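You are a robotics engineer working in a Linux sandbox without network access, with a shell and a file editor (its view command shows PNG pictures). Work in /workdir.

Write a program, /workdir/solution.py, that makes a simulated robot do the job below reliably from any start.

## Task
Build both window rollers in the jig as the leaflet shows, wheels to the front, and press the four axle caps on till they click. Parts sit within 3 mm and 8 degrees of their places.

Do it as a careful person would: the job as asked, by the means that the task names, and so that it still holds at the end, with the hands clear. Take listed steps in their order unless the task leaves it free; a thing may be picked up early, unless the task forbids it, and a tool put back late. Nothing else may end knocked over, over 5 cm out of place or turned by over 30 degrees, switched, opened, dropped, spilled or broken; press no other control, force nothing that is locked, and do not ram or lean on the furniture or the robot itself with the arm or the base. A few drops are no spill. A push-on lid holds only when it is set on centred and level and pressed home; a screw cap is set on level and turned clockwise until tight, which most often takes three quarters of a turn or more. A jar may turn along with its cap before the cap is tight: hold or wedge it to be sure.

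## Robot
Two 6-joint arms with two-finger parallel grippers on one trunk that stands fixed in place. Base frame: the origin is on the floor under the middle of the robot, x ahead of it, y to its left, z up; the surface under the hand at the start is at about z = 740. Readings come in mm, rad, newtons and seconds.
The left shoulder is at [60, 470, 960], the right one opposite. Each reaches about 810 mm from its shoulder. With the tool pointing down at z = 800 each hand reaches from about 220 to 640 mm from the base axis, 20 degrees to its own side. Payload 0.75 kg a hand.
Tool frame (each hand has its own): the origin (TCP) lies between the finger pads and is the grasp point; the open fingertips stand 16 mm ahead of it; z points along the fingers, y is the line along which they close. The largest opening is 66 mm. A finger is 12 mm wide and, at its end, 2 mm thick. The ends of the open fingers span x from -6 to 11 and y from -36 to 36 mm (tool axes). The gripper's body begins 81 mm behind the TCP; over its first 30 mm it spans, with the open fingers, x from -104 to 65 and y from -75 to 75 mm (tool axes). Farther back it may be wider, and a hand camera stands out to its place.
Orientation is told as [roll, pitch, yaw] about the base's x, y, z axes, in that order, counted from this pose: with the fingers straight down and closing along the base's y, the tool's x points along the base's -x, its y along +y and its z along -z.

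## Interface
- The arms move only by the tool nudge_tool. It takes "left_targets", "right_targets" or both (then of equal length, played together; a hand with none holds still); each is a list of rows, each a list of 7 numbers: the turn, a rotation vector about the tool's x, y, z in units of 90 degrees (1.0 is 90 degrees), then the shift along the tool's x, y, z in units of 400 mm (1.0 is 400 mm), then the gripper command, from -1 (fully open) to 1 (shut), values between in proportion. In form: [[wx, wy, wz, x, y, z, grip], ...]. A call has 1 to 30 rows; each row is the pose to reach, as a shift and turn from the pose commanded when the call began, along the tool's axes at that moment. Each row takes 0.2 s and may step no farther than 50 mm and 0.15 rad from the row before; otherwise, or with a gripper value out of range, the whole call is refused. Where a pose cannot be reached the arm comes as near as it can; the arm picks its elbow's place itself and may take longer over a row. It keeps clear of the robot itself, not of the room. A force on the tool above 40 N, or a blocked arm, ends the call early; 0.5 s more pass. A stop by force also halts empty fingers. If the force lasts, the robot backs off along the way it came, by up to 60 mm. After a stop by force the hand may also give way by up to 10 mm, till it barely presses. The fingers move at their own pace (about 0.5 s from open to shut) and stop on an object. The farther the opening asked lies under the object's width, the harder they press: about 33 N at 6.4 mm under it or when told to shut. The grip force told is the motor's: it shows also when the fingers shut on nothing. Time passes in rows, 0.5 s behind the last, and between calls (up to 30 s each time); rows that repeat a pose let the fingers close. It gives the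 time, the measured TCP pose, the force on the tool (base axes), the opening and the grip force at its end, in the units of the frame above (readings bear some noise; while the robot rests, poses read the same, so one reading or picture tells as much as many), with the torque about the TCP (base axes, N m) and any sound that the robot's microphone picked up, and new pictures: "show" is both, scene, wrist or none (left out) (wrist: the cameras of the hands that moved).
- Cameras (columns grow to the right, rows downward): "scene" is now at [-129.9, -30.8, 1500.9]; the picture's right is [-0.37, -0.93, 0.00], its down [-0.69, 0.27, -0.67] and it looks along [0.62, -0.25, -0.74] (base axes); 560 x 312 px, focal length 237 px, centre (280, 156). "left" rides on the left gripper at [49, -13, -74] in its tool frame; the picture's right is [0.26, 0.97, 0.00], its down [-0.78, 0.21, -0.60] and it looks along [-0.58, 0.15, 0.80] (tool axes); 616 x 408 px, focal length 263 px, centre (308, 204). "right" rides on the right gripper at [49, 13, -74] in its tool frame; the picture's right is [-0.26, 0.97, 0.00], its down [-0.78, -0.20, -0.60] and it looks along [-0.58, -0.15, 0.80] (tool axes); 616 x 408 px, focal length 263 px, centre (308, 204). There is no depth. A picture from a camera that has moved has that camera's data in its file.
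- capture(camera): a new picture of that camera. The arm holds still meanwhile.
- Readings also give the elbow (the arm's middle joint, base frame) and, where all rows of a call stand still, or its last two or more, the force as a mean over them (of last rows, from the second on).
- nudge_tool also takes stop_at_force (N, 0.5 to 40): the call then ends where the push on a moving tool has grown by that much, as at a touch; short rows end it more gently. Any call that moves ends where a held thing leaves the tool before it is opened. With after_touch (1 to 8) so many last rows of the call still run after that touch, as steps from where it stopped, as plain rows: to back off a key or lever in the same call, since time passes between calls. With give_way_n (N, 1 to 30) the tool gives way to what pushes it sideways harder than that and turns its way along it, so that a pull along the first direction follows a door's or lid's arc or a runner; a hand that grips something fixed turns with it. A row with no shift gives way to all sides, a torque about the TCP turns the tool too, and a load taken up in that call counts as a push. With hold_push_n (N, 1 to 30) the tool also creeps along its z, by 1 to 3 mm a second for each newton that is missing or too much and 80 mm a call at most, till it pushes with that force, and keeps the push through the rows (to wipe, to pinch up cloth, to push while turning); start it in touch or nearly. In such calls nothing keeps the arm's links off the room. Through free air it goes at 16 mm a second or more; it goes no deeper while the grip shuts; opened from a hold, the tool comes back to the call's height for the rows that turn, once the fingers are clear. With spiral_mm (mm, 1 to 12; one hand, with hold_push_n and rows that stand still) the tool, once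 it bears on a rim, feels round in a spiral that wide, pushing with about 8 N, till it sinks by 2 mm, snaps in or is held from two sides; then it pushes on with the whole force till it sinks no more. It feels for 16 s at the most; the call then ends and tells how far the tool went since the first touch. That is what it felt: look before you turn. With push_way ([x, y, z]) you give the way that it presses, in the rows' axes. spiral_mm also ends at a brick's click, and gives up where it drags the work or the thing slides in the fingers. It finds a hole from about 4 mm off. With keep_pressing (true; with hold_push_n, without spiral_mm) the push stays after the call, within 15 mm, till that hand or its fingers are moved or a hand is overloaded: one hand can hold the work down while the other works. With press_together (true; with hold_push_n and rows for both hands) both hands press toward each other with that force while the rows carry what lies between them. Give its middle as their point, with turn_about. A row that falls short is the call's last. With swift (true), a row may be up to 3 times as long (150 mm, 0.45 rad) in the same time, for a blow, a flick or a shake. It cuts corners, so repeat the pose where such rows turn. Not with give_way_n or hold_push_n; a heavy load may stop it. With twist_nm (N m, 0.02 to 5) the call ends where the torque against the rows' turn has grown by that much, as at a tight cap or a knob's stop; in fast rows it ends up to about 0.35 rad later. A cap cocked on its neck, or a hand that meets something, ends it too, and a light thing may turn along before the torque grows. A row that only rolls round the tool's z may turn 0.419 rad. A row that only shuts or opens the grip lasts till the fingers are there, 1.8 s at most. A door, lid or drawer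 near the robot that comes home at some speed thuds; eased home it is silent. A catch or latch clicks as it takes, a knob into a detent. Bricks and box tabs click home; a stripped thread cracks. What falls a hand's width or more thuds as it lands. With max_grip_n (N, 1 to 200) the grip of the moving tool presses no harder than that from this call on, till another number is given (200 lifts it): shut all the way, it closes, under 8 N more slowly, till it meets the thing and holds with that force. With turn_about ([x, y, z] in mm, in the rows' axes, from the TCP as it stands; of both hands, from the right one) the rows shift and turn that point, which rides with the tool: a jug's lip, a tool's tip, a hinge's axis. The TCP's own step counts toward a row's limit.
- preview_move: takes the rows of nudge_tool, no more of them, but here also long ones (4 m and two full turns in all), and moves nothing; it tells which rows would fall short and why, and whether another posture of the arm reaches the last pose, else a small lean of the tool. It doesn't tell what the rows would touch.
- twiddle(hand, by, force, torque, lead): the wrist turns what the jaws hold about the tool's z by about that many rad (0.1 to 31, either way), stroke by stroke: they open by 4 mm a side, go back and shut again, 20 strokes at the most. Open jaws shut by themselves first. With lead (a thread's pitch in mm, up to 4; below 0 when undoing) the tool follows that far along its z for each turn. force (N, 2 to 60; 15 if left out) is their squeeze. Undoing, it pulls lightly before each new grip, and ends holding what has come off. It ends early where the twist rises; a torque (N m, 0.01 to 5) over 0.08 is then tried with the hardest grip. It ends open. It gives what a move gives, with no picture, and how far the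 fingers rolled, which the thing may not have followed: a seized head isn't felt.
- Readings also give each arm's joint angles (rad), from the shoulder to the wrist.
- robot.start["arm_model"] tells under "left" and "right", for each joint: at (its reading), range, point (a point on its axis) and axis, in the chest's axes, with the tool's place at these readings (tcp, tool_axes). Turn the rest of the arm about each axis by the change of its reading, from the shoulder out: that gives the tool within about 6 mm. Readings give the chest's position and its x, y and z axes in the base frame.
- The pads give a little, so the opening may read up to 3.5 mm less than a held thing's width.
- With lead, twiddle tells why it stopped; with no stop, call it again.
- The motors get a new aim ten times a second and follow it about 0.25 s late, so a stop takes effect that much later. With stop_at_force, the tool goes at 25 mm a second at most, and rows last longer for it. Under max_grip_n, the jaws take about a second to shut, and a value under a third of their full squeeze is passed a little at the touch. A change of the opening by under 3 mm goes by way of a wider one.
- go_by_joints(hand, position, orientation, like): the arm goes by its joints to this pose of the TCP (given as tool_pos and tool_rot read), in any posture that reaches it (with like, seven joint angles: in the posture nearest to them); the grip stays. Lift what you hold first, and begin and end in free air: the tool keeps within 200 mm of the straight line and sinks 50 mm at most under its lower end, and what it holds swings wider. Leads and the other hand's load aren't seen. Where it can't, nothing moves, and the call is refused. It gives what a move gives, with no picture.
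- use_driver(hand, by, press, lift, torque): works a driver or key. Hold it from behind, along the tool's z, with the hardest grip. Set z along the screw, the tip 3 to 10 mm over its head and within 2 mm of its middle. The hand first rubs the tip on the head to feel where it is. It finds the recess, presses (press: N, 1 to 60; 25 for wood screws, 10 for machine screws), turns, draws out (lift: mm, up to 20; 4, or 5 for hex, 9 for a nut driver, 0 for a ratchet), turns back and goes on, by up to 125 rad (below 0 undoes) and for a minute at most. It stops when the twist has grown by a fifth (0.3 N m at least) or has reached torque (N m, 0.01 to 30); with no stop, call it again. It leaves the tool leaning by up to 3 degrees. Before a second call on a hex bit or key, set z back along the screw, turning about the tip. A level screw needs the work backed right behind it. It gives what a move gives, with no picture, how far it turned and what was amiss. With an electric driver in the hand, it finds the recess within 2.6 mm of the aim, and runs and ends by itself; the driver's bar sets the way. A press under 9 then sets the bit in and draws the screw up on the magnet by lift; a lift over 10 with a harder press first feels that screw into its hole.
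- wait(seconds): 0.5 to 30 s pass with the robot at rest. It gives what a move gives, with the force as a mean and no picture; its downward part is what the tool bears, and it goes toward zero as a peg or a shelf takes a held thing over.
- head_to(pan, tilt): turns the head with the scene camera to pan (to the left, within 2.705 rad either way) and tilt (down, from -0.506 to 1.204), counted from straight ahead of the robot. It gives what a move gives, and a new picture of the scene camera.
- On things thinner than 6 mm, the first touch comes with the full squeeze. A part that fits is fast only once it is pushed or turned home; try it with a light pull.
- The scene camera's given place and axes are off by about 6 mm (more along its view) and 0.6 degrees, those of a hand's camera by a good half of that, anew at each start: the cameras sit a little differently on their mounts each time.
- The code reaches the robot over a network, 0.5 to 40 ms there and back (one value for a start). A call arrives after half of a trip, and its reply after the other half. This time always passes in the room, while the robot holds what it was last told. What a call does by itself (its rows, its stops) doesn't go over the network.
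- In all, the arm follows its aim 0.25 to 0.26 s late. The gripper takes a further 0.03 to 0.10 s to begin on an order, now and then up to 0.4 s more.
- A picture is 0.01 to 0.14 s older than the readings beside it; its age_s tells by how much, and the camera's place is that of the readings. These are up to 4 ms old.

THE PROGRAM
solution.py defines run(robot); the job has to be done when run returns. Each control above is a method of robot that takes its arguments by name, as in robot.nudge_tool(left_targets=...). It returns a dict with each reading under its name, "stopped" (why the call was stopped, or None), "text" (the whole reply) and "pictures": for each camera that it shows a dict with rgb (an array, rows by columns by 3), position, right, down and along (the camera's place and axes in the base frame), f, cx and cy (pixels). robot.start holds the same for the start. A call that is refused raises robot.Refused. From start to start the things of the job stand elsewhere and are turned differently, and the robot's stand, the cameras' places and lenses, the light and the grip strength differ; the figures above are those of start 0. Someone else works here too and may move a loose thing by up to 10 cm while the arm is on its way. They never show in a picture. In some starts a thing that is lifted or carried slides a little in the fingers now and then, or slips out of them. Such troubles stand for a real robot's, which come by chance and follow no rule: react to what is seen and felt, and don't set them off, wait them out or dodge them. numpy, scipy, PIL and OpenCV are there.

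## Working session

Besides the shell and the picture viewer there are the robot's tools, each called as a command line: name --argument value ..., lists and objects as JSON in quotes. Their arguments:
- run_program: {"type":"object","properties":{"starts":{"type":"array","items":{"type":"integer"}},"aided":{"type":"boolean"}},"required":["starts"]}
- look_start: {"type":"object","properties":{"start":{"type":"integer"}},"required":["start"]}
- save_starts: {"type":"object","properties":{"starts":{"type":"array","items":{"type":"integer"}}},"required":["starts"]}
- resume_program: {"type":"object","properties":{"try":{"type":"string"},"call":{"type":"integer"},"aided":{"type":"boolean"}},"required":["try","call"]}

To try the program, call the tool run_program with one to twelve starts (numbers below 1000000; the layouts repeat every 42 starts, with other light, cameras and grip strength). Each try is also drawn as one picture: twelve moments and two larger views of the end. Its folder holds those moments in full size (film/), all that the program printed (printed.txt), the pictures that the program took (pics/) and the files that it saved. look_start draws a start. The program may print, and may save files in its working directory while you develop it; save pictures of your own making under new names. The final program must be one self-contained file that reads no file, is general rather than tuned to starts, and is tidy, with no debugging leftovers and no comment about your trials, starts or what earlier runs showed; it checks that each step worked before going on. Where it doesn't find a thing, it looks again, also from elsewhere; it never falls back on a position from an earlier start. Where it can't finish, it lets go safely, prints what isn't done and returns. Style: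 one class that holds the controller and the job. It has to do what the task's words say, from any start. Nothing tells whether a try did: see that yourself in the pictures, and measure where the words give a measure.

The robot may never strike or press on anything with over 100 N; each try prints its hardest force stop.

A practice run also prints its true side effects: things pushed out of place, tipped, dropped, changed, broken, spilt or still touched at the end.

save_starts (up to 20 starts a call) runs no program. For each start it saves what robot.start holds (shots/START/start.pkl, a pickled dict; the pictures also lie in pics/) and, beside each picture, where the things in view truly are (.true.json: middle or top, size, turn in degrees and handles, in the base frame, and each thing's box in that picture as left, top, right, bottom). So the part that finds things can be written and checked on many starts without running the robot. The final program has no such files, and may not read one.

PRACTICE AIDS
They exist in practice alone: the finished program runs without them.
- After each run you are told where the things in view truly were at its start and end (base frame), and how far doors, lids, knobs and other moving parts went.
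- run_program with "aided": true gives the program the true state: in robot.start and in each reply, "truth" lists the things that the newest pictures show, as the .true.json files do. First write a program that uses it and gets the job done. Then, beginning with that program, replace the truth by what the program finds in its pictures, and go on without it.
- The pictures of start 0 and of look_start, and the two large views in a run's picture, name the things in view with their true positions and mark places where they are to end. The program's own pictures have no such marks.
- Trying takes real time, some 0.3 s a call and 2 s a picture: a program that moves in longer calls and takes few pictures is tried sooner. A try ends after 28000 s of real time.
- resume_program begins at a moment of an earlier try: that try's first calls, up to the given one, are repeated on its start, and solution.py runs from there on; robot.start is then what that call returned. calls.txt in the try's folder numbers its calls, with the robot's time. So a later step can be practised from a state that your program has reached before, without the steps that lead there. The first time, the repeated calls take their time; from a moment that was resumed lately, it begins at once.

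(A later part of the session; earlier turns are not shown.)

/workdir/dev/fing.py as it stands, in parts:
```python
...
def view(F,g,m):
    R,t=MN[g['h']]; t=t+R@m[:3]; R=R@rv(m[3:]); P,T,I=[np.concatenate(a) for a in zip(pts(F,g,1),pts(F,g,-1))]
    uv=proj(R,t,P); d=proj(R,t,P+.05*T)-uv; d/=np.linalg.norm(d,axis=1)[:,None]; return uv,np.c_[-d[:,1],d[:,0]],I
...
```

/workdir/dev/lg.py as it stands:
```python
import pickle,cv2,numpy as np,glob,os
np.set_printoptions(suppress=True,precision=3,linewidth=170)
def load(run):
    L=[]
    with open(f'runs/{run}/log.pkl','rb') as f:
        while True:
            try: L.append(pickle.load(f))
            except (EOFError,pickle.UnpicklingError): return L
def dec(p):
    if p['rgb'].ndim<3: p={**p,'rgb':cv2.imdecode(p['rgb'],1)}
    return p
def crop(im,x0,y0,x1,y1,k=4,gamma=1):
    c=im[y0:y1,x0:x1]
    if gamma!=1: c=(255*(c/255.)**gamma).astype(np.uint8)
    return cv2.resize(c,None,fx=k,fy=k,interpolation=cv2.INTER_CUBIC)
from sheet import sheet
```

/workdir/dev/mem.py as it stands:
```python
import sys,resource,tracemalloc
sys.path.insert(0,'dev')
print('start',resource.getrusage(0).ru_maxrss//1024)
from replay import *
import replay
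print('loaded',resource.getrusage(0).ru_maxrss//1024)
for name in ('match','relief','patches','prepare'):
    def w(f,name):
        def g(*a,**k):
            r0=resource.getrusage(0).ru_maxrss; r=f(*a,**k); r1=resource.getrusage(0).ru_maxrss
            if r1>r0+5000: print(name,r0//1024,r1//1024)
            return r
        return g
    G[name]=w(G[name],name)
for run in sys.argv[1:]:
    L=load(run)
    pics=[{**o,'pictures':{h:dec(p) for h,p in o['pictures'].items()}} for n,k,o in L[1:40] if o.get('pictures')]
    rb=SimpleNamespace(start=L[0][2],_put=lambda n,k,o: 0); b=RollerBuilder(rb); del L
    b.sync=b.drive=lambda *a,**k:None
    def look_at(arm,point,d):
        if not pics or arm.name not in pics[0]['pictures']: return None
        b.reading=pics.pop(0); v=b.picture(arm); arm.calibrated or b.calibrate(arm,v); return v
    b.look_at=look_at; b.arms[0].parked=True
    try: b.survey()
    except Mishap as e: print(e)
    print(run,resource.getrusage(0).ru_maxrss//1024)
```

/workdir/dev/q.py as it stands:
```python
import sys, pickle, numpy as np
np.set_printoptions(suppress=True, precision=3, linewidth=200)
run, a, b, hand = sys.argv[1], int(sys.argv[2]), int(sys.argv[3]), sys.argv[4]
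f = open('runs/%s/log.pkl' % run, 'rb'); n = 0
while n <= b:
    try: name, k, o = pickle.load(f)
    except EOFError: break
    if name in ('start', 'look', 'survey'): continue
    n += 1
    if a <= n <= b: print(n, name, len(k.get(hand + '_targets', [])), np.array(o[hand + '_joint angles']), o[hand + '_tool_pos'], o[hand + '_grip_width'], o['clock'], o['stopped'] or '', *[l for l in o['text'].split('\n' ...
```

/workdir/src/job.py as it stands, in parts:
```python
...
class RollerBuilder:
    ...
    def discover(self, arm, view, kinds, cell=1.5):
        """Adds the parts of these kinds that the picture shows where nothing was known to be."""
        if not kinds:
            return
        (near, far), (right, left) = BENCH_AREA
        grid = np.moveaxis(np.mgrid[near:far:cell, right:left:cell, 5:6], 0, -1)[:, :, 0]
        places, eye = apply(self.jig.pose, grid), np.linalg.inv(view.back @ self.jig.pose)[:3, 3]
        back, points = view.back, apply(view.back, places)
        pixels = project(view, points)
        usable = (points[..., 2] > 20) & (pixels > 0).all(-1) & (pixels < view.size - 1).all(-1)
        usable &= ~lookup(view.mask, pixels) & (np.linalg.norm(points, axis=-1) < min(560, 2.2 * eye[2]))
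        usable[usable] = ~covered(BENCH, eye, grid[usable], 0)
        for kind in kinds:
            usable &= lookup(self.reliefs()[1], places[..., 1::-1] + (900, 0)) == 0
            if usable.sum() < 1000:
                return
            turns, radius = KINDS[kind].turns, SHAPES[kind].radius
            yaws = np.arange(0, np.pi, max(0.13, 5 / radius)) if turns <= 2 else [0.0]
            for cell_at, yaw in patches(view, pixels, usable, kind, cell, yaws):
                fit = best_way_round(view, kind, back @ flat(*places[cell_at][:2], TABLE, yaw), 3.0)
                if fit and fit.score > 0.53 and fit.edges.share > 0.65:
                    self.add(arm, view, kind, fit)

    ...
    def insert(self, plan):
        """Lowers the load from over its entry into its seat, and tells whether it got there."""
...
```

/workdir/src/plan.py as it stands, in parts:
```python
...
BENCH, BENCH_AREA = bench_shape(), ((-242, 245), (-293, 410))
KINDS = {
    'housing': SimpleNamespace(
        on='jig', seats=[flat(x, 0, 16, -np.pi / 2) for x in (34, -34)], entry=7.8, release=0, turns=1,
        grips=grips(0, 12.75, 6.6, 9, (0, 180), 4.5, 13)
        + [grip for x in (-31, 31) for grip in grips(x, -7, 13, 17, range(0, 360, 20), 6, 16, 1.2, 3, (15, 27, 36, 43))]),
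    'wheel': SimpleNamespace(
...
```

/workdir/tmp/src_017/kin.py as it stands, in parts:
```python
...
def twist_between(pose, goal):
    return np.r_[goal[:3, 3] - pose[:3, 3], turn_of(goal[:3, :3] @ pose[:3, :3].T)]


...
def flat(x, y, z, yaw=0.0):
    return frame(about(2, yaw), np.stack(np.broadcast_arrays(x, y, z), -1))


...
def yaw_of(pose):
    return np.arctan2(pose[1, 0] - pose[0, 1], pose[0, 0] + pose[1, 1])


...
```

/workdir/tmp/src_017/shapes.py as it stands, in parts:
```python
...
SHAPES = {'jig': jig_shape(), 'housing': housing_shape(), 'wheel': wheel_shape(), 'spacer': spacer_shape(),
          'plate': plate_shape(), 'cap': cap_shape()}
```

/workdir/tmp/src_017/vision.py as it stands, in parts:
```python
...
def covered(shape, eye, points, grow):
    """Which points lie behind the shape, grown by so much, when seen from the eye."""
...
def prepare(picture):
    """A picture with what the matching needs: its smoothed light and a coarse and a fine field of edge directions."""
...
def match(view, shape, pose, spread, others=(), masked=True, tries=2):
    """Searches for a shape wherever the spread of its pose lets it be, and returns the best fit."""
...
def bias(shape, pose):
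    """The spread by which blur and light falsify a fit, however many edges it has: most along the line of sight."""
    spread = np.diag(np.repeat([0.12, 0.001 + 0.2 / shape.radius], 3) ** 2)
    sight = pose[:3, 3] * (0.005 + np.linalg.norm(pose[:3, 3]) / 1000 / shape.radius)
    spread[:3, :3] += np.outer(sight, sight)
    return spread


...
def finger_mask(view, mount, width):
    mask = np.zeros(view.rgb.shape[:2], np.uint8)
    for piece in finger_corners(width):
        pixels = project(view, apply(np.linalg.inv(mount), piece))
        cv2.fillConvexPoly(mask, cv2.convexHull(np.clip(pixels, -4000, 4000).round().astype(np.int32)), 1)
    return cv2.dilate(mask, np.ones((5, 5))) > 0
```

```bash
cd /workdir && cat > dev/ed.py <<'E'
class Ed:
    def __init__(s,p): s.p='/workdir/src/'+p; s.s=open(s.p).read()
    def rep(s,a,b):
        assert s.s.count(a)==1,(s.s.count(a),a)
        s.s=s.s.replace(a,b); return s
    def between(s,a,b,new):
        i=s.s.index(a); j=s.s.index(b,i); s.s=s.s[:i]+new+s.s[j:]; return s
    def save(s): open(s.p,'w').write(s.s)
E
python3 - <<'E'
import sys; sys.path.insert(0,'dev')
from ed import Ed
Ed('job.py').rep('''        usable[usable] = ~covered(BENCH, eye, grid[usable], 0)
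''','''        coarse = grid[::5, ::5]
        hidden = covered(BENCH, eye, coarse.reshape(-1, 3), 0).reshape(coarse.shape[:2])
        usable &= ~hidden.repeat(5, 0).repeat(5, 1)[:len(grid), :grid.shape[1]]
''').save()
E
python3 dev/mem.py 018_start242 018_start219; cat > dev/tr.sh <<'E'
#!/bin/bash
awk -v a=$2 -v b=$3 '$1>=a && $1<=b' /workdir/runs/$1/trace.txt | grep -v "${4:-glide}" | grep -v 'confirm$' | uniq | cut -c1-${5:-170}
E
chmod +x dev/tr.sh; dev/tr.sh 018_start222 70 92
```

```text
start 12
loaded 105
prepare 111 149
the jig could not be measured
018_start242 194
the jig could not be measured
018_start219 196
  70  slide err [ 1.9  -1.07  2.24] z 66.0 dq [  0 -51  -4 -12  33  29] da [  0 -52  -5 -13  33  34] lag [-2 39 14 -1 -7 -8]
  73  fly left [-0.57  0.89  1.08 -0.33  0.54 -2.64] err [ 2  4 -5  6 10  7]
  74  look l ho=0.70/0.4/2 ji=0.79/0.3/2 ho*=0.76/0.8/1 n 14
  74   held [14.78 14.37 46.36] tilt [ 0.35 -0.18] w 4.9
  74  align
  75   slide err [-1.47  1.49 -2.42] z 34.7 dq [  1  29  24 -35 -55  41] da [  2  31  30 -33 -60  36] lag [-2  9  3  4  7  5]
  76   look l ho=0.73/0.5/1 ji=0.80/0.3/1 ho*=0.74/0.8/0 n 14
  76    held [14.78 14.38 46.33] tilt [ 0.2  -0.43] w 4.9
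  77    slide err [ 1.34 -0.42  2.33] z 30.2 dq [ 0  7 -9 -7 -9  5] da [ -4  10 -28   0   0   0] lag [ 2  6 22 -4 -2  9]
  77   lower to 14.3 got 16.6 [-6.1, 3.6, 0.0]
  78   look l ho=0.74/0.4/1 ji=0.77/0.3/2 ho*=0.70/0.8/0 n 14
  78    held [14.76 14.39 46.23] tilt [-0.14 -0.91] w 4.9
  79    slide err [ 0.27 -0.15 -0.14] z 26.2 dq [ 0 11 -2 -2 -1  2] da [ 0 10 -1  0  0  0] lag [ 2  8 21 -6 -3 11]
  79   lower to 10.3 got 10.2 [-6.3, 4.1, 1.3]
  79  insert
  80    slide err [0.79 0.13 0.72] z 18.2 dq [  0  18 -14   8   3  -8] da [  0  17 -10   0   0   0] lag [ 2  8 16  3  0  3]
  80   lower to 2.3 got 3.0 [-4.7, 2.3, 1.0]
  81    slide err [ 3.01 -0.45  5.13] z 14.4 dq [ 1  4 -8  0 -3  3] da [-1  9 -8  0  0  0] lag [ 4  3 17  2 -2  7]
  81   lower to -1.5 got 3.6 [-3.2, 3.4, 2.6]
  82    slide err [ 2.32 -0.31  3.58] z 14.4 dq [-1  1  3  2 -3  0] da [ 0 -1 21  0  0  0] lag [ 3  4 -1  4 -5  6]
  82   lower to -1.5 got 2.1 [-0.9, 0.5, 7.8]
  82  release
  83   open 11 10.6
  84   slide err [ 2.37 -1.09  4.48] z 66.0 dq [ -1 -64 -11  42  61 -48] da [  1 -97 -20  28  59 -34] lag [ 2 43 11  5  1 -4]
  85   open 66.0 66.1
  86   look l ho=0.72/0.7/1 ho=0.72/1.0/5 ji=0.75/0.7/1 n 14
  86  SEAT housing [ 2.2  -0.17  2.43  0.22 -7.7  -0.24] 0.72
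  87  fly left [-0.58  1.08  0.65 -0.28  0.93 -2.58] err [ 0 -6  4  5 -5 -1]
  88  look l ho=0.75/0.8/1 ho=0.79/1.0/0 ji=0.76/0.7/1 n 14
  88  SEAT housing [ 2.26 -0.2   2.04 -0.47 -7.13 -0.22] 0.79
  89  fly left [-0.57  0.98  0.73 -0.28  0.96 -2.57] err [-1 -5  2  5  1 -3]
  90  look l ho=0.70/0.9/1 ho=0.78/1.0/0 ji=0.70/0.8/1 n 14
  90  SEAT housing [ 2.31 -0.06  2.72 -0.02 -7.45 -0.22] 0.78
  90  MISHAP place the housing does not sit right
  90 free_hand
  91  open 72.1 66.1
  92  open 66.0 66.1
```

```bash
cd /workdir && grep 'PLAN spacer' runs/018_start222/trace.txt | cut -c1-140 | head -4; dev/tr.sh 018_start222 296 310; grep 'PLAN spacer' runs/018_start226/trace.txt | cut -c1-140 | head -6;  dev/tr.sh 018_start226 290 297; dev/tr.sh 018_start226 328 345
```

```text
 235 PLAN spacer left grip w25 az90 lean25 cost 0.2 [549.5 175.7 740.   91.1] -> [544.2  49.4 767.1 -89.3] seat clock 495.0 cpu 104
 259 PLAN spacer right grip w25 az90 lean15 cost 4.0 [ 542.2 -188.2  740.    52.3] -> [386.5  33.  739.5 120.7] HOP clock 540.2 cpu 114
 283 PLAN spacer left grip w25 az90 lean43 cost 2.5 [386.9  33.5 740.  120.6] -> [611.3  51.4 767.3 -89.3] seat clock 593.5 cpu 117
 316 PLAN spacer left grip w32 az40 lean33 cost 4.3 [610.5  50.8 767.8  84.4] -> [611.   51.3 767.3 -89.3] seat clock 653.7 cpu 126
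 296  slide err [ 0.   -0.27 -0.83] z 66.0 dq [  0 -45   0  -8  33  31] da [  0 -52   6  -9  27  30] lag [ 0 43 -1 -3  0  0]
 297  fly left [-0.81  1.08  0.76  0.7   0.82  1.96] err [-2  4 -1  5 -2 -5]
 298  look l pl!0.38/0.4/3 ho=0.81/0.3/2 ji=0.67/0.3/3 sp*=0.79/0.7/1 n 15
 298   held [-3.97 -0.03 19.8 ] tilt [ 0.24 -0.28] w 23.6
 298  align
 299   slide err [0.26 0.44 0.65] z 39.9 dq [  3  39   4  26 -36 -49] da [  3  38  22  37 -46 -60] lag [-2 11 -4 -9 10  5]
 300   look l ho=0.80/0.3/2 ji=0.70/0.4/2 sp*=0.76/0.7/1 n 15
 300    held [-3.88 -0.02 19.72] tilt [-0.67 -0.26] w 23.6
 301    slide err [ 1.1  -2.76  3.52] z 35.4 dq [ -3  11 -10   9  -9  -6] da [ -5  14 -28   0   0   0] lag [ 1  8 16 -1  0 -1]
 301   lower to 14.9 got 18.4 [-5.0, 4.2, 1.5]
 302   look l ho=0.79/0.3/1 ji=0.66/0.4/2 sp*=0.77/0.7/0 n 15
 302    held [-3.82 -0.02 19.65] tilt [-0.91 -0.75] w 23.6
 303    slide err [-1.41  0.43 -1.67] z 31.4 dq [ 1  7 12  2 -2  1] da [ 4  8 21  0  0  0] lag [-3  6  6  1 -2  0]
 303   lower to 10.9 got 9.2 [1.3, -2.4, 4.6]
 303  insert
 304    slide err [-0.15  0.36 -1.9 ] z 25.3 dq [  2  23 -28 -11   7   6] da [  1  16 -27   0   0   0] lag [ -1  13   5 -10   5   5]
 304   lower to 4.8 got 2.9 [-6.0, 7.1, 2.4]
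 304  release
 305   open 29.6 27.7
 306   open 26.400000000000002 27.7
 307   slide err [-0.14  0.14 -0.12] z 66.0 dq [  1 -68  19 -31  33  42] da [ -1 -95  14 -32  42  46] lag [-2 40 12  0 -8 -7]
 308   open 66.0 66.1
 309   look l wh!0.74/0.9/11 wh!0.74/0.9/11 wh!0.24/0.8/1 wh!0.28/0.8/2 ho=0.72/0.8/3 ho!0.35/0.5/3 ho!0.34/0.5/3 ji=0.63/0.5/3 n 15
 309  SEAT spacer [ 0.26 -0.4   4.12  1.35 -3.07 -3.6 ] 0.87
 310  fly left [-0.73  1.05  0.7   0.26  0.91  2.55] err [ 1  1  4  0 -5  1]
 242 PLAN spacer right grip w32 az125 lean33 cost 2.5 [ 450.9 -115.6  740.1  174.4] -> [548.   -8.2 767.1 -90.2] seat clock 515.0 cpu 101
 275 PLAN spacer left grip w32 az55 lean43 cost 6.8 [ 427.6  164.   739.9 -173.6] -> [616.   -8.5 767.1 -90.1] seat clock 582.1 cpu 115
 307 PLAN spacer left grip w32 az55 lean46 cost 5.3 [428.6 164.3 740.    6.3] -> [615.8  -8.6 767.2 -90.1] seat clock 653.7 cpu 126
 290  fly left [-0.74  1.12  0.67  0.17  0.61  2.9 ] err [ -1   4 -13   2   4  -9]
 291  look l ho=0.78/0.5/4 ho=0.80/0.2/2 ji=0.76/0.4/4 sp*=0.76/0.9/3 n 14
 291   held [-4.51 -0.13 18.83] tilt [-2.57 -2.28] w 31.3
 291  align
 292   slide err [ 0.92 -1.63  1.17] z 39.7 dq [  -2   95 -117    1   69   10] da [  -8   90 -111   14   72   -5] lag [ 3 15  6 -8  0  5]
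 293   look l ho=0.75/0.4/2 ho=0.86/0.4/3 ji=0.80/0.3/3 sp*=0.86/0.9/2 n 14
 293    held [-4.65 -0.16 18.95] tilt [ 0.28 -0.58] w 31.3
 294    slide err [-1.1   2.22 -2.98] z 35.3 dq [ 0  0 20  7 -3 -7] da [ 6  6 10  0  0  0] lag [-2  9 16 -1 -4 -3]
 294   lower to 14.9 got 11.9 [-2.0, 0.8, 1.1]
 295   look l ho=0.73/0.4/2 ho=0.81/0.4/2 ji=0.79/0.3/2 sp*=0.88/0.9/2 n 14
 295    held [-4.65 -0.03 18.45] tilt [1.38 0.33] w 31.3
 296    slide err [-1.51  0.52  0.02] z 31.3 dq [ -1   9 -13  -4   2   8] da [ -6  15 -19   0   0   0] lag [ 3  4 22 -4 -3  4]
 296   lower to 10.9 got 10.9 [-7.7, 6.6, 1.1]
 296  insert
 297 free_hand
 328    slide err [ 1.08 -1.89  5.8 ] z 25.2 dq [ 0  7  3 -1 -7  2] da [ 4 15 -1  0  0  0] lag [ -2  -1  19  -1 -10   0]
 328   lower to 4.8 got 10.6 [2.5, -2.5, 4.1]
 328  align
 329   slide err [-1.68 -0.48 -0.88] z 39.8 dq [  5 -49  76 -29 -37  23] da [  7 -94  91 -34 -52  27] lag [-3 44  4  4  5 -4]
 330   look l ho=0.76/0.4/3 ho=0.87/0.4/2 ji=0.79/0.3/2 sp*=0.74/0.9/4 n 15
 330    held [-5.14 -0.09 18.07] tilt [0.46 1.26] w 31.1
 331   slide err [-0.16  0.06 -0.42] z 39.8 dq [ -2 -15  46  37 -55 -29] da [ -6 -19  54  36 -61 -27] lag [ 1 47 -4  5 12 -7]
 332   look l ho=0.75/0.4/3 ho=0.85/0.4/2 ji=0.80/0.3/2 sp*=0.86/0.9/3 n 15
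 332    held [-5.61 -0.18 18.34] tilt [ 0.9  -0.68] w 31.1
 333    slide err [ 0.55 -1.49  0.13] z 35.3 dq [  0  13 -10  -2 -11   1] da [  4  51 -28   0   0   0] lag [-3  9 15  3  1 -5]
 333   lower to 14.9 got 15.0 [-5.8, 5.3, 1.4]
 334   look l ho=0.74/0.4/3 ho=0.87/0.4/2 ji=0.79/0.3/2 sp*=0.86/0.9/2 n 15
 334    held [-5.83 -0.16 18.4 ] tilt [ 1.29 -0.81] w 31.1
 335    slide err [-0.46  1.19 -1.7 ] z 31.3 dq [ 1  3  9  2 -3 -4] da [ 1  5 19  0  0  0] lag [-2  7  5  5 -2 -9]
 335   lower to 10.9 got 9.2 [2.4, -3.1, 2.3]
 335  insert
 336    slide err [0.59 0.33 2.24] z 25.2 dq [  0  12 -16   0   3   8] da [ -5  15 -27   0   0   0] lag [ 2  4 16  5  1 -1]
 336   lower to 4.8 got 7.0 [-6.2, 5.5, 4.9]
 337    slide err [ 1.31 -0.45  1.48] z 25.7 dq [ 0  5 -8  2 -1 -2] da [ 0  0 -1  0  0  0] lag [ 2  9  9  7  0 -3]
 337   lower to 5.3 got 6.8 [1.7, -1.7, 4.4]
 337  release
 338   open 37 37.0
 339   slide err [-0.44 -0.21  1.76] z 66.0 dq [  1 -62  14 -21  47  18] da [  0 -94  15  -2  48   9] lag [-2 42  7 -5 -2  2]
 340   open 66.0 65.9
 341   look l ho=0.80/0.6/4 ho=0.84/0.7/4 ji=0.75/0.5/3 n 15
 341  SEAT spacer [-0.81  0.19  2.12  1.04  5.14  0.68] 0.83
 342  fly left [-0.77  1.02  0.86  0.3   0.59  2.69] err [ 3 -2  0 -5 -3  6]
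 343  look l ca!-0.01/0.5/2 ca!0.05/0.6/4 ho=0.83/0.6/1 ho=0.80/0.7/2 ji=0.74/0.6/4 n 15
 343  SEAT spacer [-1.92  0.7   4.69 -0.14  7.86  0.28] 0.77
 344  fly left [-0.78  0.88  1.    0.3   0.6   2.68] err [-2  1 -4  3  2 -5]
 345  look l ho=0.84/0.7/1 ho=0.76/0.8/3 ji=0.75/0.6/3 n 15
 345  SEAT spacer [-2.6   1.1   6.25  0.23  7.34  0.02] 0.76
 345  MISHAP place the spacer does not sit right
 345 free_hand
```

```bash
cd /workdir && cat dev/vw.py; python3 dev/vw.py 018_start226 341 343 345 -z
```

```text
"""vw.py run n n n ... [-f full] [-r raw]: logged looks with their fits"""
import sys; sys.path.insert(0,'dev')
from lg import *
args=[a for a in sys.argv[2:] if not a.startswith('-')]; opt=[a for a in sys.argv if a.startswith('-')]
L=load(sys.argv[1]); ims=[]; pic=None; done=set()
box=(0,0,616,408,1) if '-f' in opt else (208,90,408,240,3) if '-z' in opt else (158,60,458,270,2)
for o in opt:
    if o.startswith('-b'): box=tuple(map(int,o[2:].split(',')))
for i,(name,k,o) in enumerate(L):
    if o.get('pictures'): pic=o['pictures']
    if name=='look' and str(o['n']) in args and not (i+1<len(L) and L[i+1][0]=='look'):
        x0,y0,x1,y1,z=box
        im=crop(dec(pic[o['hand']])['rgb'],x0,y0,x1,y1,z,.75).copy()
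        if '-r' not in opt:
          for kind,held,good,score,share,sur,pose,tw,px in o['fits']:
            u=((px-[x0,y0]+.5)*z-.5).round().astype(int); ok=(u>=0).all(1)&(u<im.shape[1::-1]).all(1)
            if kind=='fingers': continue
            im[u[ok,1],u[ok,0]]=(255,0,0) if not good else (0,255,255) if held else (0,255,0)
        cv2.putText(im,str(o['n']),(4,14),0,.5,(255,255,0)); ims.append(im)
c=2 if len(ims)<5 or '-f' in opt else 3
while len(ims)%c: ims.append(0*ims[0])
cv2.imwrite('view/v.png',np.vstack([np.hstack(ims[i:i+c]) for i in range(0,len(ims),c)])[...,::-1])
```

View /workdir/view/v.png

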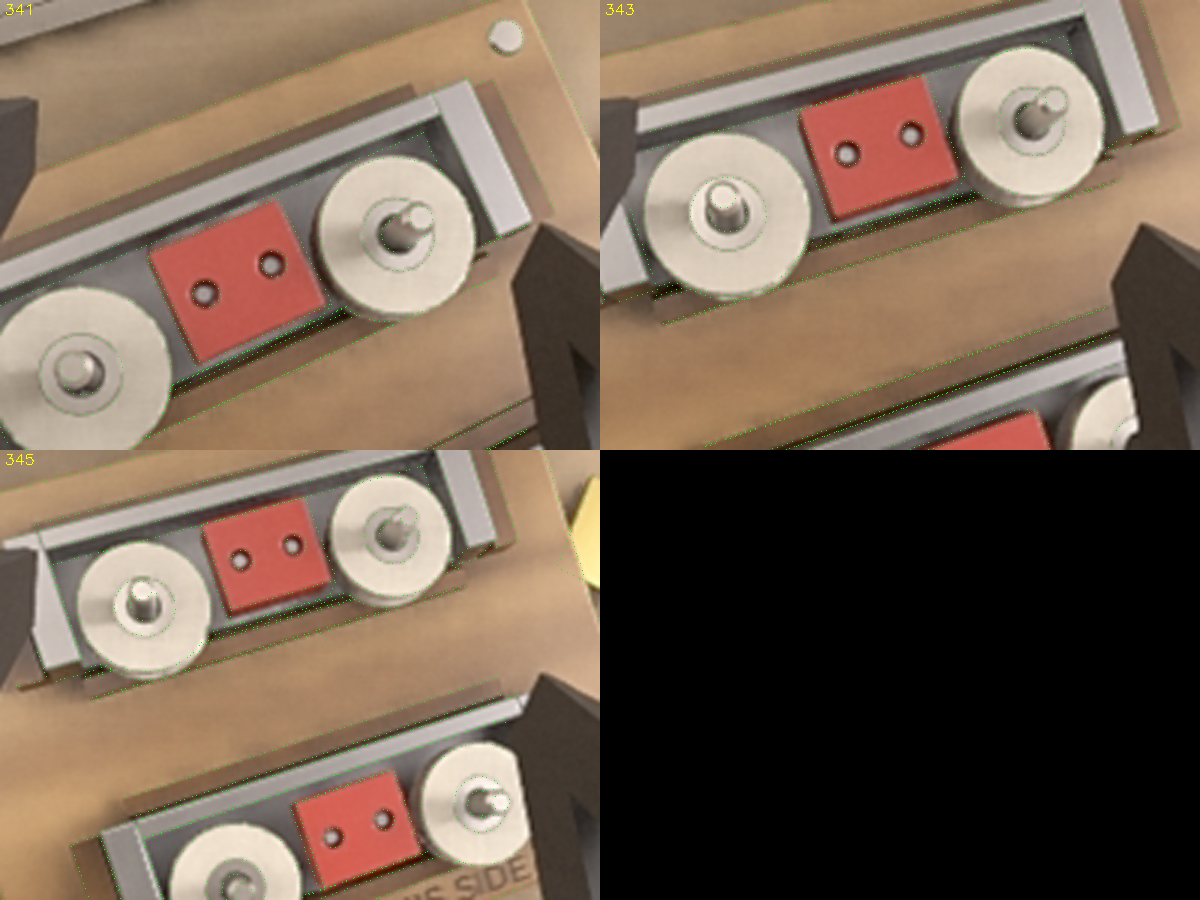

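```bash
cd /workdir && dev/tr.sh 018_start243 142 156 'glide\|slide' 150; echo; dev/tr.sh 018_start214 105 118 'glide\|slide' 150; echo;  dev/tr.sh 018_start223 116 123 'glide' 120;  dev/tr.sh 018_start211 246 257 'glide' 120
```

```text
 142   look l wh!0.25/0.2/2 ho=0.56/0.4/2 n 14
 144   look l n 14
 145  open 40 40.0
 149  open 0 0.0
 149  MISHAP pick the wheel is not in the fingers
 149 free_hand
 150  open 6.0 5.9
 152  open 66.0 66.1
 153 search
 153 PLAN wheel left grip w30 az0 lean15 cost 0.1 [423.7 292.2 740.1   0. ] -> [568.7 125.3 770.9 -90.2] seat clock 314.7 cpu 61
 153 pick
 154  fly left [-0.44  0.57  1.57 -0.03  1.31  0.06] err [ 0  3  4  4 -2 -6]
 155    LOCATE lost
 155   look l wh!-0.01/1.0/0 ho=0.54/0.3/1 n 14
 155   MISHAP confirm a wheel is not where it was seen
 155 free_hand
 156  open 72.1 66.1

 105   look l n 14
 107   look l n 14
 108  open 40 40.0
 112  open 0 0.0
 112  MISHAP pick the wheel is not in the fingers
 112 free_hand
 113  open 6.0 6.1
 115  open 66.0 65.9
 116 search
 116 PLAN wheel left grip w30 az0 lean25 cost 0.1 [311.4  63.9 740.   -0. ] -> [452.4 -21.4 770.9 -89.5] seat clock 256.7 cpu 60
 116 pick
 117  fly left [-1.05  0.93  0.94  0.03  1.71  0.22] err [ 0  2  1 -2 -1 -4]
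 118   look l wh!0.02/1.0/0 wh!0.02/1.0/0 n 14

 116    slide err [ 0.47 -0.18  0.07] z 26.3 dq [ 3 13 -9 -2 -2  0] da [  8  13 -10   0   0   0] lag [-3  7 22 -1 -1  2]
 116   lower to 10.3 got 10.4 [-6.7, -2.9, 0.5]
 116  insert
 117    slide err [1.66 0.53 1.73] z 18.3 dq [  0  20 -20  -1   1   1] da [  1  19 -12   0   0   0] lag [-3  8 14 -2  0 
 117   lower to 2.3 got 4.0 [-7.9, -5.7, 2.0]
 118    slide err [4.5  0.49 5.29] z 14.5 dq [ -2   8 -13   0  -1  -3] da [ 0 10 -8  0  0  0] lag [-6  6  9 -1 -1 -1]
 118   lower to -1.5 got 3.8 [-0.1, -1.0, 4.3]
 119    slide err [2.92 0.19 3.73] z 14.5 dq [  2  -6  17  -1 -10  -9] da [ 0  0 26  0  0  0] lag [ -4   1  -1  -2 -10  
 119   lower to -1.5 got 2.2 [-1.6, -1.7, 7.1]
 119  release
 120   open 11 10.9
 121   slide err [2.75 2.49 8.58] z 66.0 dq [  1 -57 -17  -7  53  11] da [ -1 -97 -35 -16  50   3] lag [-2 40 18  2 -7 -
 122   open 66.0 66.0
 123   look r ho=0.48/0.8/3 ho=0.70/0.7/6 ho=0.64/1.0/2 ji=0.60/0.6/4 n 15
 123  SEAT housing [ 4.05  0.15  1.1  -0.03 -4.12  0.78] 0.70
 246  slide err [-2.28  0.89 -6.06] z 23.3 dq [  2  13  25 -16 -53  27] da [  5  10  28 -14 -55  27] lag [-1 14  5  1 -2
 247  slide err [ 3.   -1.18  4.44] z 17.3 dq [ -2   5 -23   2   2  -5] da [ -5   8 -26   0   0   0] lag [ 2 12  8  4  0
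 248  slide err [ 1.72 -0.67  4.8 ] z 6.6 dq [ 0 21 -8  0 -2  5] da [  4  28 -13   0   0   0] lag [-2  5 14  4 -2  2]
 249  slide err [-0.25 -0.44  1.21] z 6.3 dq [ 1  6  1 -2  3 -1] da [ 0  0 13  0  0  0] lag [-1 10  2  2  1  1]
 250  open 0 30.6
 251  slide err [ 0.17  1.08 -1.73] z 40.0 dq [  0 -54  -4  23  58 -34] da [ -3 -91  -9  17  57 -28] lag [ 2 47  8  7  1
 252  look l sp*=0.88/0.9/1 n 14
 252   held [-2.75  0.05 21.32] tilt [0.21 1.35] w 30.6
 252 place
 253  slide err [ 0.13 -0.29 -1.29] z 66.0 dq [  0 -40 -11  13  49 -22] da [  0 -38 -18  20  56 -30] lag [ 1 44 14  0 -5
 256  fly left [-0.87  0.66  1.44  0.22  0.67  2.57] err [-5 -7  5  2  6 -8]
 257  look l ho=0.70/0.5/3 ho=0.81/0.7/2 ji=0.80/0.4/4 sp*!0.01/0.7/4 n 15
 257   held [-2.75  0.06 21.33] tilt [-0.1   1.46] w 24.3
 257  MISHAP place the spacer slipped out
 257 free_hand
```

```bash
cd /workdir && dev/tr.sh 018_start211 257 285 'slide' 150 | head -24; python3 dev/q.py 018_start211 253 259 left | cut -c1-200; python3 dev/q.py 018_start243 311 315 right | cut -c1-130; dev/tr.sh 018_start243 315 335 'slide' 150 | head -14;  grep PLAN runs/018_start243/trace.txt | awk '$1>280 && $1<316' | cut -c1-150
```

```text
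 257  look l ho=0.70/0.5/3 ho=0.81/0.7/2 ji=0.80/0.4/4 sp*!0.01/0.7/4 n 15
 257   held [-2.75  0.06 21.33] tilt [-0.1   1.46] w 24.3
 257  MISHAP place the spacer slipped out
 257 free_hand
 258  open 30.3 30.3
 260  open 66.0 66.0
 261 search
 262  fly left [-0.86  0.7   0.97  0.09  1.32  2.48] err [-3 -9 11 -1 -8  1]
 263  look l ho=0.65/0.4/2 ho=0.78/0.9/1 ji=0.76/0.5/3 n 15
 263 PLAN spacer left grip w25 az90 lean25 cost 0.3 [326.6  38.6 740.  142.3] -> [454.3  50.4 767.2 -89.1] seat clock 548.3 cpu 110
 263 pick
 264  fly left [-1.17  0.85  1.08  0.35  1.47  0.92] err [ 2  7 -7  0 -2  4]
 265   look l ho=0.64/0.5/2 ji=0.79/0.3/2 n 15
 267   look l ho=0.56/0.3/2 n 15
 268  open 35 35.1
 276  open 0 23.7
 278  look l ho=0.60/0.4/1 sp*=0.84/0.6/1 n 15
 278   held [-1.64 -0.07 23.02] tilt [-0.06 -0.28] w 23.7
 278 place
 280  fly left [-0.95  0.75  1.27  0.42  0.94  1.89] err [-1  2 -3  0  5  0]
 281  look l ca!0.16/0.4/2 ca!0.17/0.4/2 ho=0.70/0.5/2 ho=0.87/0.7/3 ji=0.70/0.4/3 sp*=0.81/0.6/1 n 15
 281   held [-1.8  -0.14 23.11] tilt [0.14 0.01] w 23.7
 281  align
 283   look l ca!0.15/0.5/2 ca!0.14/0.5/2 ho=0.71/0.3/2 ho=0.84/0.7/1 ji=0.74/0.4/2 sp*=0.76/0.6/1 n 15
253 nudge_tool 7 [0.161 0.934 0.    0.949 0.34  0.946 2.431] [669.8, 316.0, 817.7] 30.6 524.8 
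254 nudge_tool 20 [0.415 0.494 0.    1.449 0.141 0.85  0.618] [548.5, 231.3, 901.2] 30.6 529.4 
255 nudge_tool 20 [ 0.705  0.384  0.     1.648 -0.091  0.733 -1.422] [456.2, 147.9, 897.8] 24.3 534.0 
256 nudge_tool 16 [ 0.874  0.658  0.     1.44  -0.22   0.675 -2.56 ] [442.1, 55.4, 826.1] 24.3 537.7 
257 nudge_tool 1 [ 0.874  0.658  0.     1.438 -0.22   0.675 -2.56 ] [442.2, 55.2, 826.2] 24.3 538.4 
258 nudge_tool 3 [ 0.874  0.66   0.     1.436 -0.22   0.674 -2.56 ] [443.0, 54.5, 826.4] 30.3 541.3 
259 nudge_tool 6 [ 0.873  0.66   0.     1.424 -0.216  0.684 -2.562] [444.6, 53.2, 829.8] 30.3 543.0 
311 nudge_tool 7 [0.579 0.887 0.    0.986 0.319 1.178 2.007] [511.1, -104.9, 824.7] 3.1 630.3 
312 nudge_tool 8 [0.791 0.852 0.    1.026 0.269 1.115 2.328] [436.0, -22.8, 830.6] 3.1 632.5 
313 nudge_tool 1 [0.791 0.852 0.    1.026 0.269 1.115 2.328] [436.1, -22.7, 830.7] 3.1 633.2 
314 nudge_tool 8 [0.796 0.906 0.    1.093 0.265 0.969 2.304] [437.0, -23.7, 782.5] 3.1 635.6 
315 nudge_tool 10 [0.794 0.922 0.    1.079 0.271 0.949 2.297] [441.0, -19.9, 778.0] 0.0 638.3 stopped in row 10 (right hand): the 
 315     TEXT stopped in row 10 (right hand): the held thing left the tool; the commanded pose is now the measured one
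 315     MISHAP glide the right arm was stopped: stopped in row 10 (right hand): the held thing left the tool; the commanded pose is now the measured 
 315 free_hand
 316  open 6.0 5.9
 318  open 66.0 66.1
 319 search
 320  fly right [0.76 0.71 0.97 0.29 1.28 2.33] err [ 0 -1 -1  1 -4  0]
 321  look r ji=0.65/0.2/2 n 15
 321 PLAN plate left grip w3 az0 lean15 cost 0.5 [442.4  -3.1 740.  -89.3] -> [509.4  98.6 770.5 -90. ] seat clock 647.4 cpu 113
 321 pick
 322   fly right [ 0.   -0.29  1.97  0.    1.45  2.  ] err [ 1  1 -3  0  0 -3]
 324  fly left [-0.81  0.92  0.89 -0.24  1.19 -2.33] err [ -1  16 -16   0   3  -2]
 325   look l ho=0.65/0.3/1 ji=0.66/0.4/2 ji=0.70/0.4/1 n 15
 327   look l ji=0.76/0.2/2 n 15
 297 PLAN plate right grip w3 az180 lean15 cost 2.0 [512.7 -91.6 740.  -84.1] -> [437.9  -6.2 739.9 -90.1] HOP clock 598.1 cpu 109
```

```bash
cd /workdir && grep PLAN runs/017_start7/trace.txt | awk '$1>85 && $1<140' | cut -c1-130; dev/tr.sh 017_start7 106 125 'slide\|open' 130 | head -14; grep PLAN runs/017_start11/trace.txt | awk '$1>325 && $1<360' | cut -c1-130; grep -h heard runs/017_start{2,7,11}/trace.txt runs/018_start{211,243}/trace.txt | grep -v 'snap' | cut -c1-100; python3 - <<'E'
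import json,glob
f=sorted(glob.glob('/workdir/shots/0/pics/*.true.json'))[0]; d=json.load(open(f)); print(d[:2] if isinstance(d,list) else {k:(v[:2] if isinstance(v,list) else v) for k,v in d.items()})
E
```

```text
  92 PLAN housing right grip w6 az80 lean27 cost 1.5 [407.4  48.5 740.    0.2] -> [574.7 -53.6 756.  -89.6] seat clock 211.3 cpu 4
 112 PLAN housing right grip w6 az100 lean36 cost 3.0 [405.   15.7 740.   47.6] -> [575.3 -51.6 756.  -89.7] seat clock 249.5 cpu 
 106    TEXT stopped in row 9 (right hand): the held thing left the tool; the commanded pose is now the measured one
 106    MISHAP glide the right arm was stopped: stopped in row 9 (right hand): the held thing left the tool; the commanded pose is
 106 free_hand
 109 search
 111  fly right [ 0.82  0.89  0.64 -0.15  1.39 -2.54] err [-1  7 -7 -3  0  2]
 112  look r pl!0.72/0.8/9 pl!0.73/0.8/9 sp!0.79/0.2/9 ho=0.78/0.8/5 ji!0.67/0.8/7 ji!0.67/0.8/7 ji=0.65/0.8/1 ho=0.68/1.0/2 n 15
 112 PLAN housing right grip w6 az100 lean36 cost 3.0 [405.   15.7 740.   47.6] -> [575.3 -51.6 756.  -89.7] seat clock 249.5 cpu 
 112 pick
 114  fly right [0.72 1.07 0.67 0.61 1.63 1.28] err [ 1 -2  4 -6 -2 -3]
 115   look r ca!0.63/0.2/8 ho!0.70/0.7/10 ho!0.70/0.7/9 ho=0.74/0.6/3 ji=0.52/0.3/5 ji=0.52/0.3/4 ji=0.57/0.3/1 n 15
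 117   look r ho!0.70/0.3/6 ho=0.69/0.3/4 ho=0.76/0.6/1 n 15
 124   LOCATE lost
 124  look r ho!0.07/0.3/2 ho*=0.67/0.7/1 n 15
 124   held [-6.21 31.83 30.07] tilt [0.13 0.63] w 5.0
 333 PLAN plate right grip w3 az180 lean33 cost 0.4 [ 515.6 -198.3  740.   -90.9] -> [522.6  -5.5 770.9 -90. ] seat clock 664.4 cp
 351 PLAN plate right grip w3 az180 lean33 cost 0.5 [ 514.3 -200.7  740.   -95.7] -> [522.5  -5.5 770.9 -90. ] seat clock 696.8 cp
{'time_s': 0.0, 'things': [{'name': 'roller housing', 'centre': [560.0, 159.0, 753.0], 'size': [112.0, 30.0, 26.0], 'yaw': -117.0, 'tilt': 0, 'foot_top_z': [740.0, 766.0], 'box': [228, 181, 309, 246]}, {'name': 'red spacer', 'centre': [480.0, 243.0, 745.0], 'size': [25.0, 21.0, 10.0], 'yaw': -6.0, 'tilt': 0, 'foot_top_z': [740.0, 750.0], 'box': [338, 167, 363, 192]}]}
```

```bash
cd /workdir && cat > dev/ins.py <<'E'
import re,sys,glob,collections
out=collections.defaultdict(list)
for f in sorted(sum((glob.glob('runs/%s*/trace.txt'%a) for a in sys.argv[1:]),[])):
    kind=None; seq=[]; err=None
    for l in open(f):
        w=l.split()
        if w[1]=='PLAN': kind=w[2]+('' if w[2]!='spacer' else w[5]); seat='seat' in w
        elif w[1]=='insert':
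            if seq: out[kind].append('X'+','.join(seq))
            seq=[]; on=True
        elif w[1]=='slide': err=[float(x) for x in l[l.index('[')+1:l.index(']')].split()]
        elif w[1]=='lower' and seq is not None and kind and seat and float(w[3])<(17 if kind=='wheel' else 7): seq.append('%.1f/%.1f'%(float(w[5]),(err[0]**2+err[1]**2)**.5))
        elif w[1]=='release' and seq: out[kind].append(','.join(seq)); seq=[]
        elif w[1]=='MISHAP' and 'sit right' in l: out[kind][-1]+='!!'
for k,v in out.items(): print(k,len(v),' '.join(x if x[0]=='X' or '!' in x or k[0] in 'hs' else x.split(',')[-1] for x in v))
E
python3 dev/ins.py 017 018
```

```text
housing 39 2.3/0.2,0.8/0.7 1.1/0.6,-0.4/0.4 2.9/0.4,0.2/0.5 X6.6/2.0 X7.6/2.9 X4.7/0.9,4.2/1.2,4.1/1.4 5.8/1.1,3.1/1.0,1.1/1.2 4.5/1.8,0.7/1.0 2.3/1.3,-0.6/0.3 2.3/0.6,0.3/0.6 3.2/2.0,-0.5/0.6 3.5/1.2,1.9/0.0 1.3/2.5,-1.4/1.9 4.4/1.8,0.6/0.6 3.0/0.5,1.1/0.2 1.0/0.3,0.1/0.2 2.3/0.6,2.2/1.2 2.7/0.8,0.2/0.3 2.5/1.0,1.3/0.7 2.0/0.2,0.4/0.3 4.1/1.4,0.9/0.7 3.6/1.0,0.5/1.2 4.7/1.8,0.3/0.4 2.1/0.3,1.4/0.9 3.0/0.8,3.6/3.0,2.1/2.3!! 2.9/1.0,-0.4/0.7 2.3/0.8,1.5/0.7 4.0/1.7,3.8/4.5,2.2/2.9!! X3.0/0.9,2.9/1.1,3.5/2.9 2.0/0.5,1.7/1.1 5.4/2.2,1.7/0.4 3.1/0.8,1.2/0.8 2.8/1.0,-0.4/1.0 4.4/1.1,4.2/2.6,0.3/1.7 0.8/0.7,-0.2/0.2 X3.8/0.9,3.8/3.0,3.0/3.0 3.1/1.0,4.8/7.4,1.5/0.9 2.5/1.0,1.3/1.6 2.8/0.1,1.3/0.7
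wheel 76 X19.7/1.6,18.6/3.3,13.9/2.5 8.3/0.5 8.3/0.9 8.5/0.5 9.6/0.6 8.0/0.8 X20.7/1.6 X20.1/1.1,18.5/2.6,14.8/2.1 12.7/0.6 7.0/0.4 6.9/1.3 X20.4/1.4 8.7/0.4 8.4/0.4 10.6/0.8 10.4/0.7 8.6/1.6 9.9/0.8 8.6/0.5 9.0/0.7 11.1/0.5 X20.6/1.1 9.3/0.6 6.8/1.1 9.6/0.6 8.6/0.5 7.9/1.6 8.5/0.8 7.7/0.2 7.6/0.2 X19.7/0.6,18.8/1.6,18.9/3.2 8.2/0.4 X21.2/1.7 9.0/0.2 9.3/0.7 X19.2/0.7,18.2/2.3,17.5/3.4 X16.9/0.4,13.5/0.8,13.4/0.9 12.6/1.3 8.5/0.8 9.0/1.9 9.2/1.2 9.5/0.9 8.2/0.4 7.9/0.4 X21.3/1.6 8.8/0.5 8.2/1.8 9.9/0.3 12.4/1.1 9.2/0.4 9.0/1.5 6.9/0.7 9.7/0.3 7.5/1.2 7.2/0.6 9.3/1.0 7.8/0.6 7.7/0.6 9.9/1.8 9.2/1.5 8.4/1.5 X20.5/0.8 12.8/0.8 X21.3/2.8 10.6/1.1 7.2/1.3 9.7/0.2 11.0/0.6 9.8/0.4 9.7/0.7 8.3/0.7 10.0/0.5 10.0/0.6 10.2/0.7 9.9/1.6 9.2/1.4
spacerw21 17 2.7/0.3,4.1/0.8 X10.3/2.7 3.8/0.7,5.5/0.6 3.6/0.2,5.9/0.9 X8.7/1.8 3.8/0.6,5.0/1.2 5.0/0.3,4.9/0.0 5.7/0.6 6.4/0.5 X7.6/1.1 4.4/0.8 X7.7/0.5 4.5/0.6 5.7/0.2 4.8/0.9 4.3/0.9 4.3/1.0
plate 28 2.2/0.3 0.4/0.9 2.2/0.8 -0.7/0.4 0.8/0.1 0.5/0.5 2.3/1.5 X11.4/3.3 0.4/0.9 0.7/1.4 -0.3/0.4 X5.5/1.2,2.5/1.5,2.5/1.7 1.7/0.7 X11.4/2.1 X11.2/3.0 0.4/0.6 1.5/0.9 -0.4/0.9 1.1/0.3 1.3/0.6 -0.5/1.2 -0.5/1.3 0.3/0.5 1.4/0.7 1.9/1.7 0.4/0.2 2.1/1.2 0.2/0.5
cap 50 2.3/0.6 4.9/0.6 2.0/0.8 3.2/0.7 4.0/0.4 3.9/0.9 3.4/0.8 6.8/1.0 3.2/0.7 4.2/0.9 4.5/0.6 7.3/1.9 4.1/0.1 2.8/0.4 4.4/0.7 3.1/0.4 7.0/1.1 3.0/0.4 6.2/0.4 2.4/0.5 2.3/0.5 6.7/0.5 3.8/0.7 6.8/0.5 3.1/0.7 7.2/1.8 3.3/0.8 3.3/0.6 6.7/0.9 7.1/1.4 3.7/0.1 7.2/1.0 6.3/1.4 2.1/0.5 6.3/1.3 3.0/0.6 3.1/0.9 2.1/1.0 3.9/1.0 3.4/1.2 X8.0/1.5 2.9/1.1 3.1/0.7 5.3/0.7 X7.7/1.7 3.7/1.0 3.2/0.7 2.0/0.5 7.0/2.2 4.9/0.4
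spacerw25 18 4.2/0.4,3.6/0.8 4.2/0.6,3.8/0.6!! 4.2/1.0,4.1/1.5 4.3/0.3,4.2/0.8 X8.9/2.4 3.7/0.8,2.6/0.5 4.9/0.4 4.3/0.6 6.0/1.6 3.9/0.5 4.6/0.1 6.3/0.7 2.9/0.4!! 5.1/0.6 X9.4/2.7 4.2/0.3 X9.1/1.5 3.6/0.7
spacerw32 5 5.4/0.6,4.7/0.3 X10.2/3.0 5.2/0.7 X10.6/2.2 7.0/0.7,6.8/1.4!!
```

```bash
cd /workdir && cat > dev/seat.py <<'E'
import sys,re; sys.path.insert(0,'dev')
from replay import *
rows=[]
for run in sorted(sum((glob.glob('runs/%s*'%a) for a in sys.argv[1:]),[])):
    run=run[5:]; ev={}
    for l in open(f'runs/{run}/trace.txt'):
        w=l.split()
        if w[1]=='SEAT': ev[int(w[0])]=(w[2],l[l.index('['):].strip())
    pic=None
    for name,k,o in load(run):
        if o.get('pictures'): pic=o['pictures']
        if name=='look' and o['n'] in ev:
            kind,txt=ev.pop(o['n']); view=prepare(dec(pic[o['hand']])); view.mask=finger_mask(view,o['mount'],o['width'])
            T=o['things']; tip=o['tool'][:3,3]; F=KINDS[kind]
            seats=[t[2]@s for t in T if t[0]==F.on for s in F.seats]
            cand=[t for t in T if t[0]==kind and t[3]]
            part=max(cand,key=lambda t:-np.linalg.norm((t[2][:3,3]-tip)[:2])) 
            prev=getattr(sys,'prev',{}).get((run,kind),[])
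            new=[t for t in cand if all(np.linalg.norm(t[2][:3,3]-p)>14 for p in prev)]
            if new: part=new[0]; sys.last=part[2][:3,3]
            else: part=min(cand,key=lambda t:np.linalg.norm(t[2][:3,3]-sys.last))
            sys.prev={**getattr(sys,'prev',{}),(run,kind):[t[2][:3,3] for t in cand]}
            seat=min(seats,key=lambda s:np.linalg.norm(s[:3,3]-part[2][:3,3])); step=2*np.pi/F.turns
            seat=seat@flat(0,0,0,step*np.round(yaw_of(np.linalg.inv(seat)@part[2])/step))
            others=[(SHAPES[t[0]],o['back']@t[2]) for t in T if t is not part and t[0]!='jig' and not t[1]]
            ax=np.kron(np.eye(2),o['back'][:3,:3]); pose=o['back']@seat; res=[]
            for sp in ([0.45,0.45,0.3,0.005,0.005,0.01],[2.5,2.5,4,.08,.08,.05]):
                f=match(view,SHAPES[kind],pose,ax@np.diag(sp)**2@ax.T+bias(SHAPES[kind],pose),others)
                res+=[f.score,f.surprise] if f else [0,0]
            gap=twist_between(seat,np.linalg.inv(o['back'])@f.pose)*[1,1,1,57,57,57] if f else 0
            rows.append((kind,res[2]-res[0],res,run,o['n'],gap,txt))
for kind in KINDS:
    R=sorted([r for r in rows if r[0]==kind],key=lambda r:-r[1])
    print(kind,len(R),'snug min/med %.2f %.2f'%(min(r[2][0] for r in R),np.median([r[2][0] for r in R])))
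    for r in R[:11 if kind in('spacer','housing') else 4]: print('  %.2f snug %.2f/%.0f free %.2f'%(r[1],*r[2][:3]),r[3][4:],r[4],np.round(r[5],0))
E
python3 dev/seat.py 017 018
```

```text
housing 39 snug min/med 0.55 0.76
  0.15 snug 0.55/5 free 0.70 start223 125 [ 3.  0.  2.  1. -2.  1.]
  0.15 snug 0.56/5 free 0.70 start223 123 [ 4.  0.  2.  0. -4.  1.]
  0.11 snug 0.69/5 free 0.81 start226 108 [ 1.  4.  5.  4. -0. -1.]
  0.09 snug 0.71/6 free 0.80 start222 88 [ 2. -0.  2. -0. -7. -0.]
  0.08 snug 0.64/5 free 0.72 start223 127 [ 4.  0.  2.  1. -3.  1.]
  0.07 snug 0.66/8 free 0.73 start222 86 [ 2. -0.  2.  0. -8. -0.]
  0.05 snug 0.71/6 free 0.76 start222 90 [ 2. -0.  3.  0. -7. -0.]
  0.03 snug 0.76/2 free 0.79 start243 52 [ 0. -0. -1.  2.  0. -0.]
  0.02 snug 0.69/2 free 0.71 start223 169 [-0. -0.  1. -1. -0. -0.]
  0.01 snug 0.79/1 free 0.80 start211 86 [ 1. -0.  1. -1. -0.  0.]
  0.01 snug 0.75/2 free 0.76 start26 54 [0. 0. 1. 1. 0. 1.]
wheel 64 snug min/med 0.60 0.85
  0.11 snug 0.63/1 free 0.74 start13 262 [-0. -0. -1. -5. -1.  0.]
  0.08 snug 0.60/2 free 0.68 start7 201 [ 0.  1. -0.  4. -4.  0.]
  0.06 snug 0.70/2 free 0.77 start223 297 [-0. -1. -0. -1. -1. -0.]
  0.06 snug 0.65/1 free 0.71 start215 195 [-0.  0. -1.  5. -2. -0.]
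spacer 37 snug min/med 0.47 0.86
  0.33 snug 0.51/5 free 0.84 start13 345 [-5.  0.  6.  2.  6.  2.]
  0.31 snug 0.47/5 free 0.79 start13 347 [-5.  1.  7.  1.  3.  2.]
  0.30 snug 0.53/4 free 0.83 start13 343 [-4.  1.  6.  1. -0.  2.]
  0.02 snug 0.78/2 free 0.80 start2 269 [-0.  0.  2. -2.  2. -0.]
  0.02 snug 0.88/7 free 0.90 start222 309 [-1. -0.  6.  2.  1. -6.]
  0.02 snug 0.86/7 free 0.88 start222 311 [-0. -1.  6. -1. -1. -7.]
  0.01 snug 0.88/2 free 0.89 start243 297 [-1. -1.  1.  1.  1. -0.]
  0.01 snug 0.83/1 free 0.84 start210 290 [ 0.  1.  2.  1. -0. -0.]
  0.01 snug 0.89/1 free 0.90 start222 259 [-1.  0.  2.  2.  0. -0.]
  0.01 snug 0.86/2 free 0.87 start7 282 [ 1. -1.  3.  0.  0. -0.]
  0.01 snug 0.77/2 free 0.78 start223 381 [ 0. -0.  3.  0.  1.  1.]
plate 24 snug min/med 0.70 0.77
  0.06 snug 0.71/2 free 0.77 start223 463 [-1. -0.  0.  0. -2.  0.]
  0.06 snug 0.76/1 free 0.82 start11 333 [ 1.  0.  3. -3. -2. -0.]
  0.04 snug 0.74/2 free 0.79 start210 423 [-1. -0.  0. -0. -1.  0.]
  0.04 snug 0.76/2 free 0.80 start214 332 [-1. -0. -2.  1. -0.  0.]
cap 48 snug min/med 0.57 0.73
  0.06 snug 0.61/3 free 0.67 start11 473 [-0. -0.  2.  0. -1.  0.]
  0.03 snug 0.57/1 free 0.60 start215 412 [-0. -0.  0.  0.  1. -0.]
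  0.01 snug 0.74/2 free 0.76 start7 405 [ 0.  0.  2.  0. -0. -0.]
  0.01 snug 0.71/2 free 0.72 start26 480 [ 1. -0.  1. -2. -6. -0.]
```

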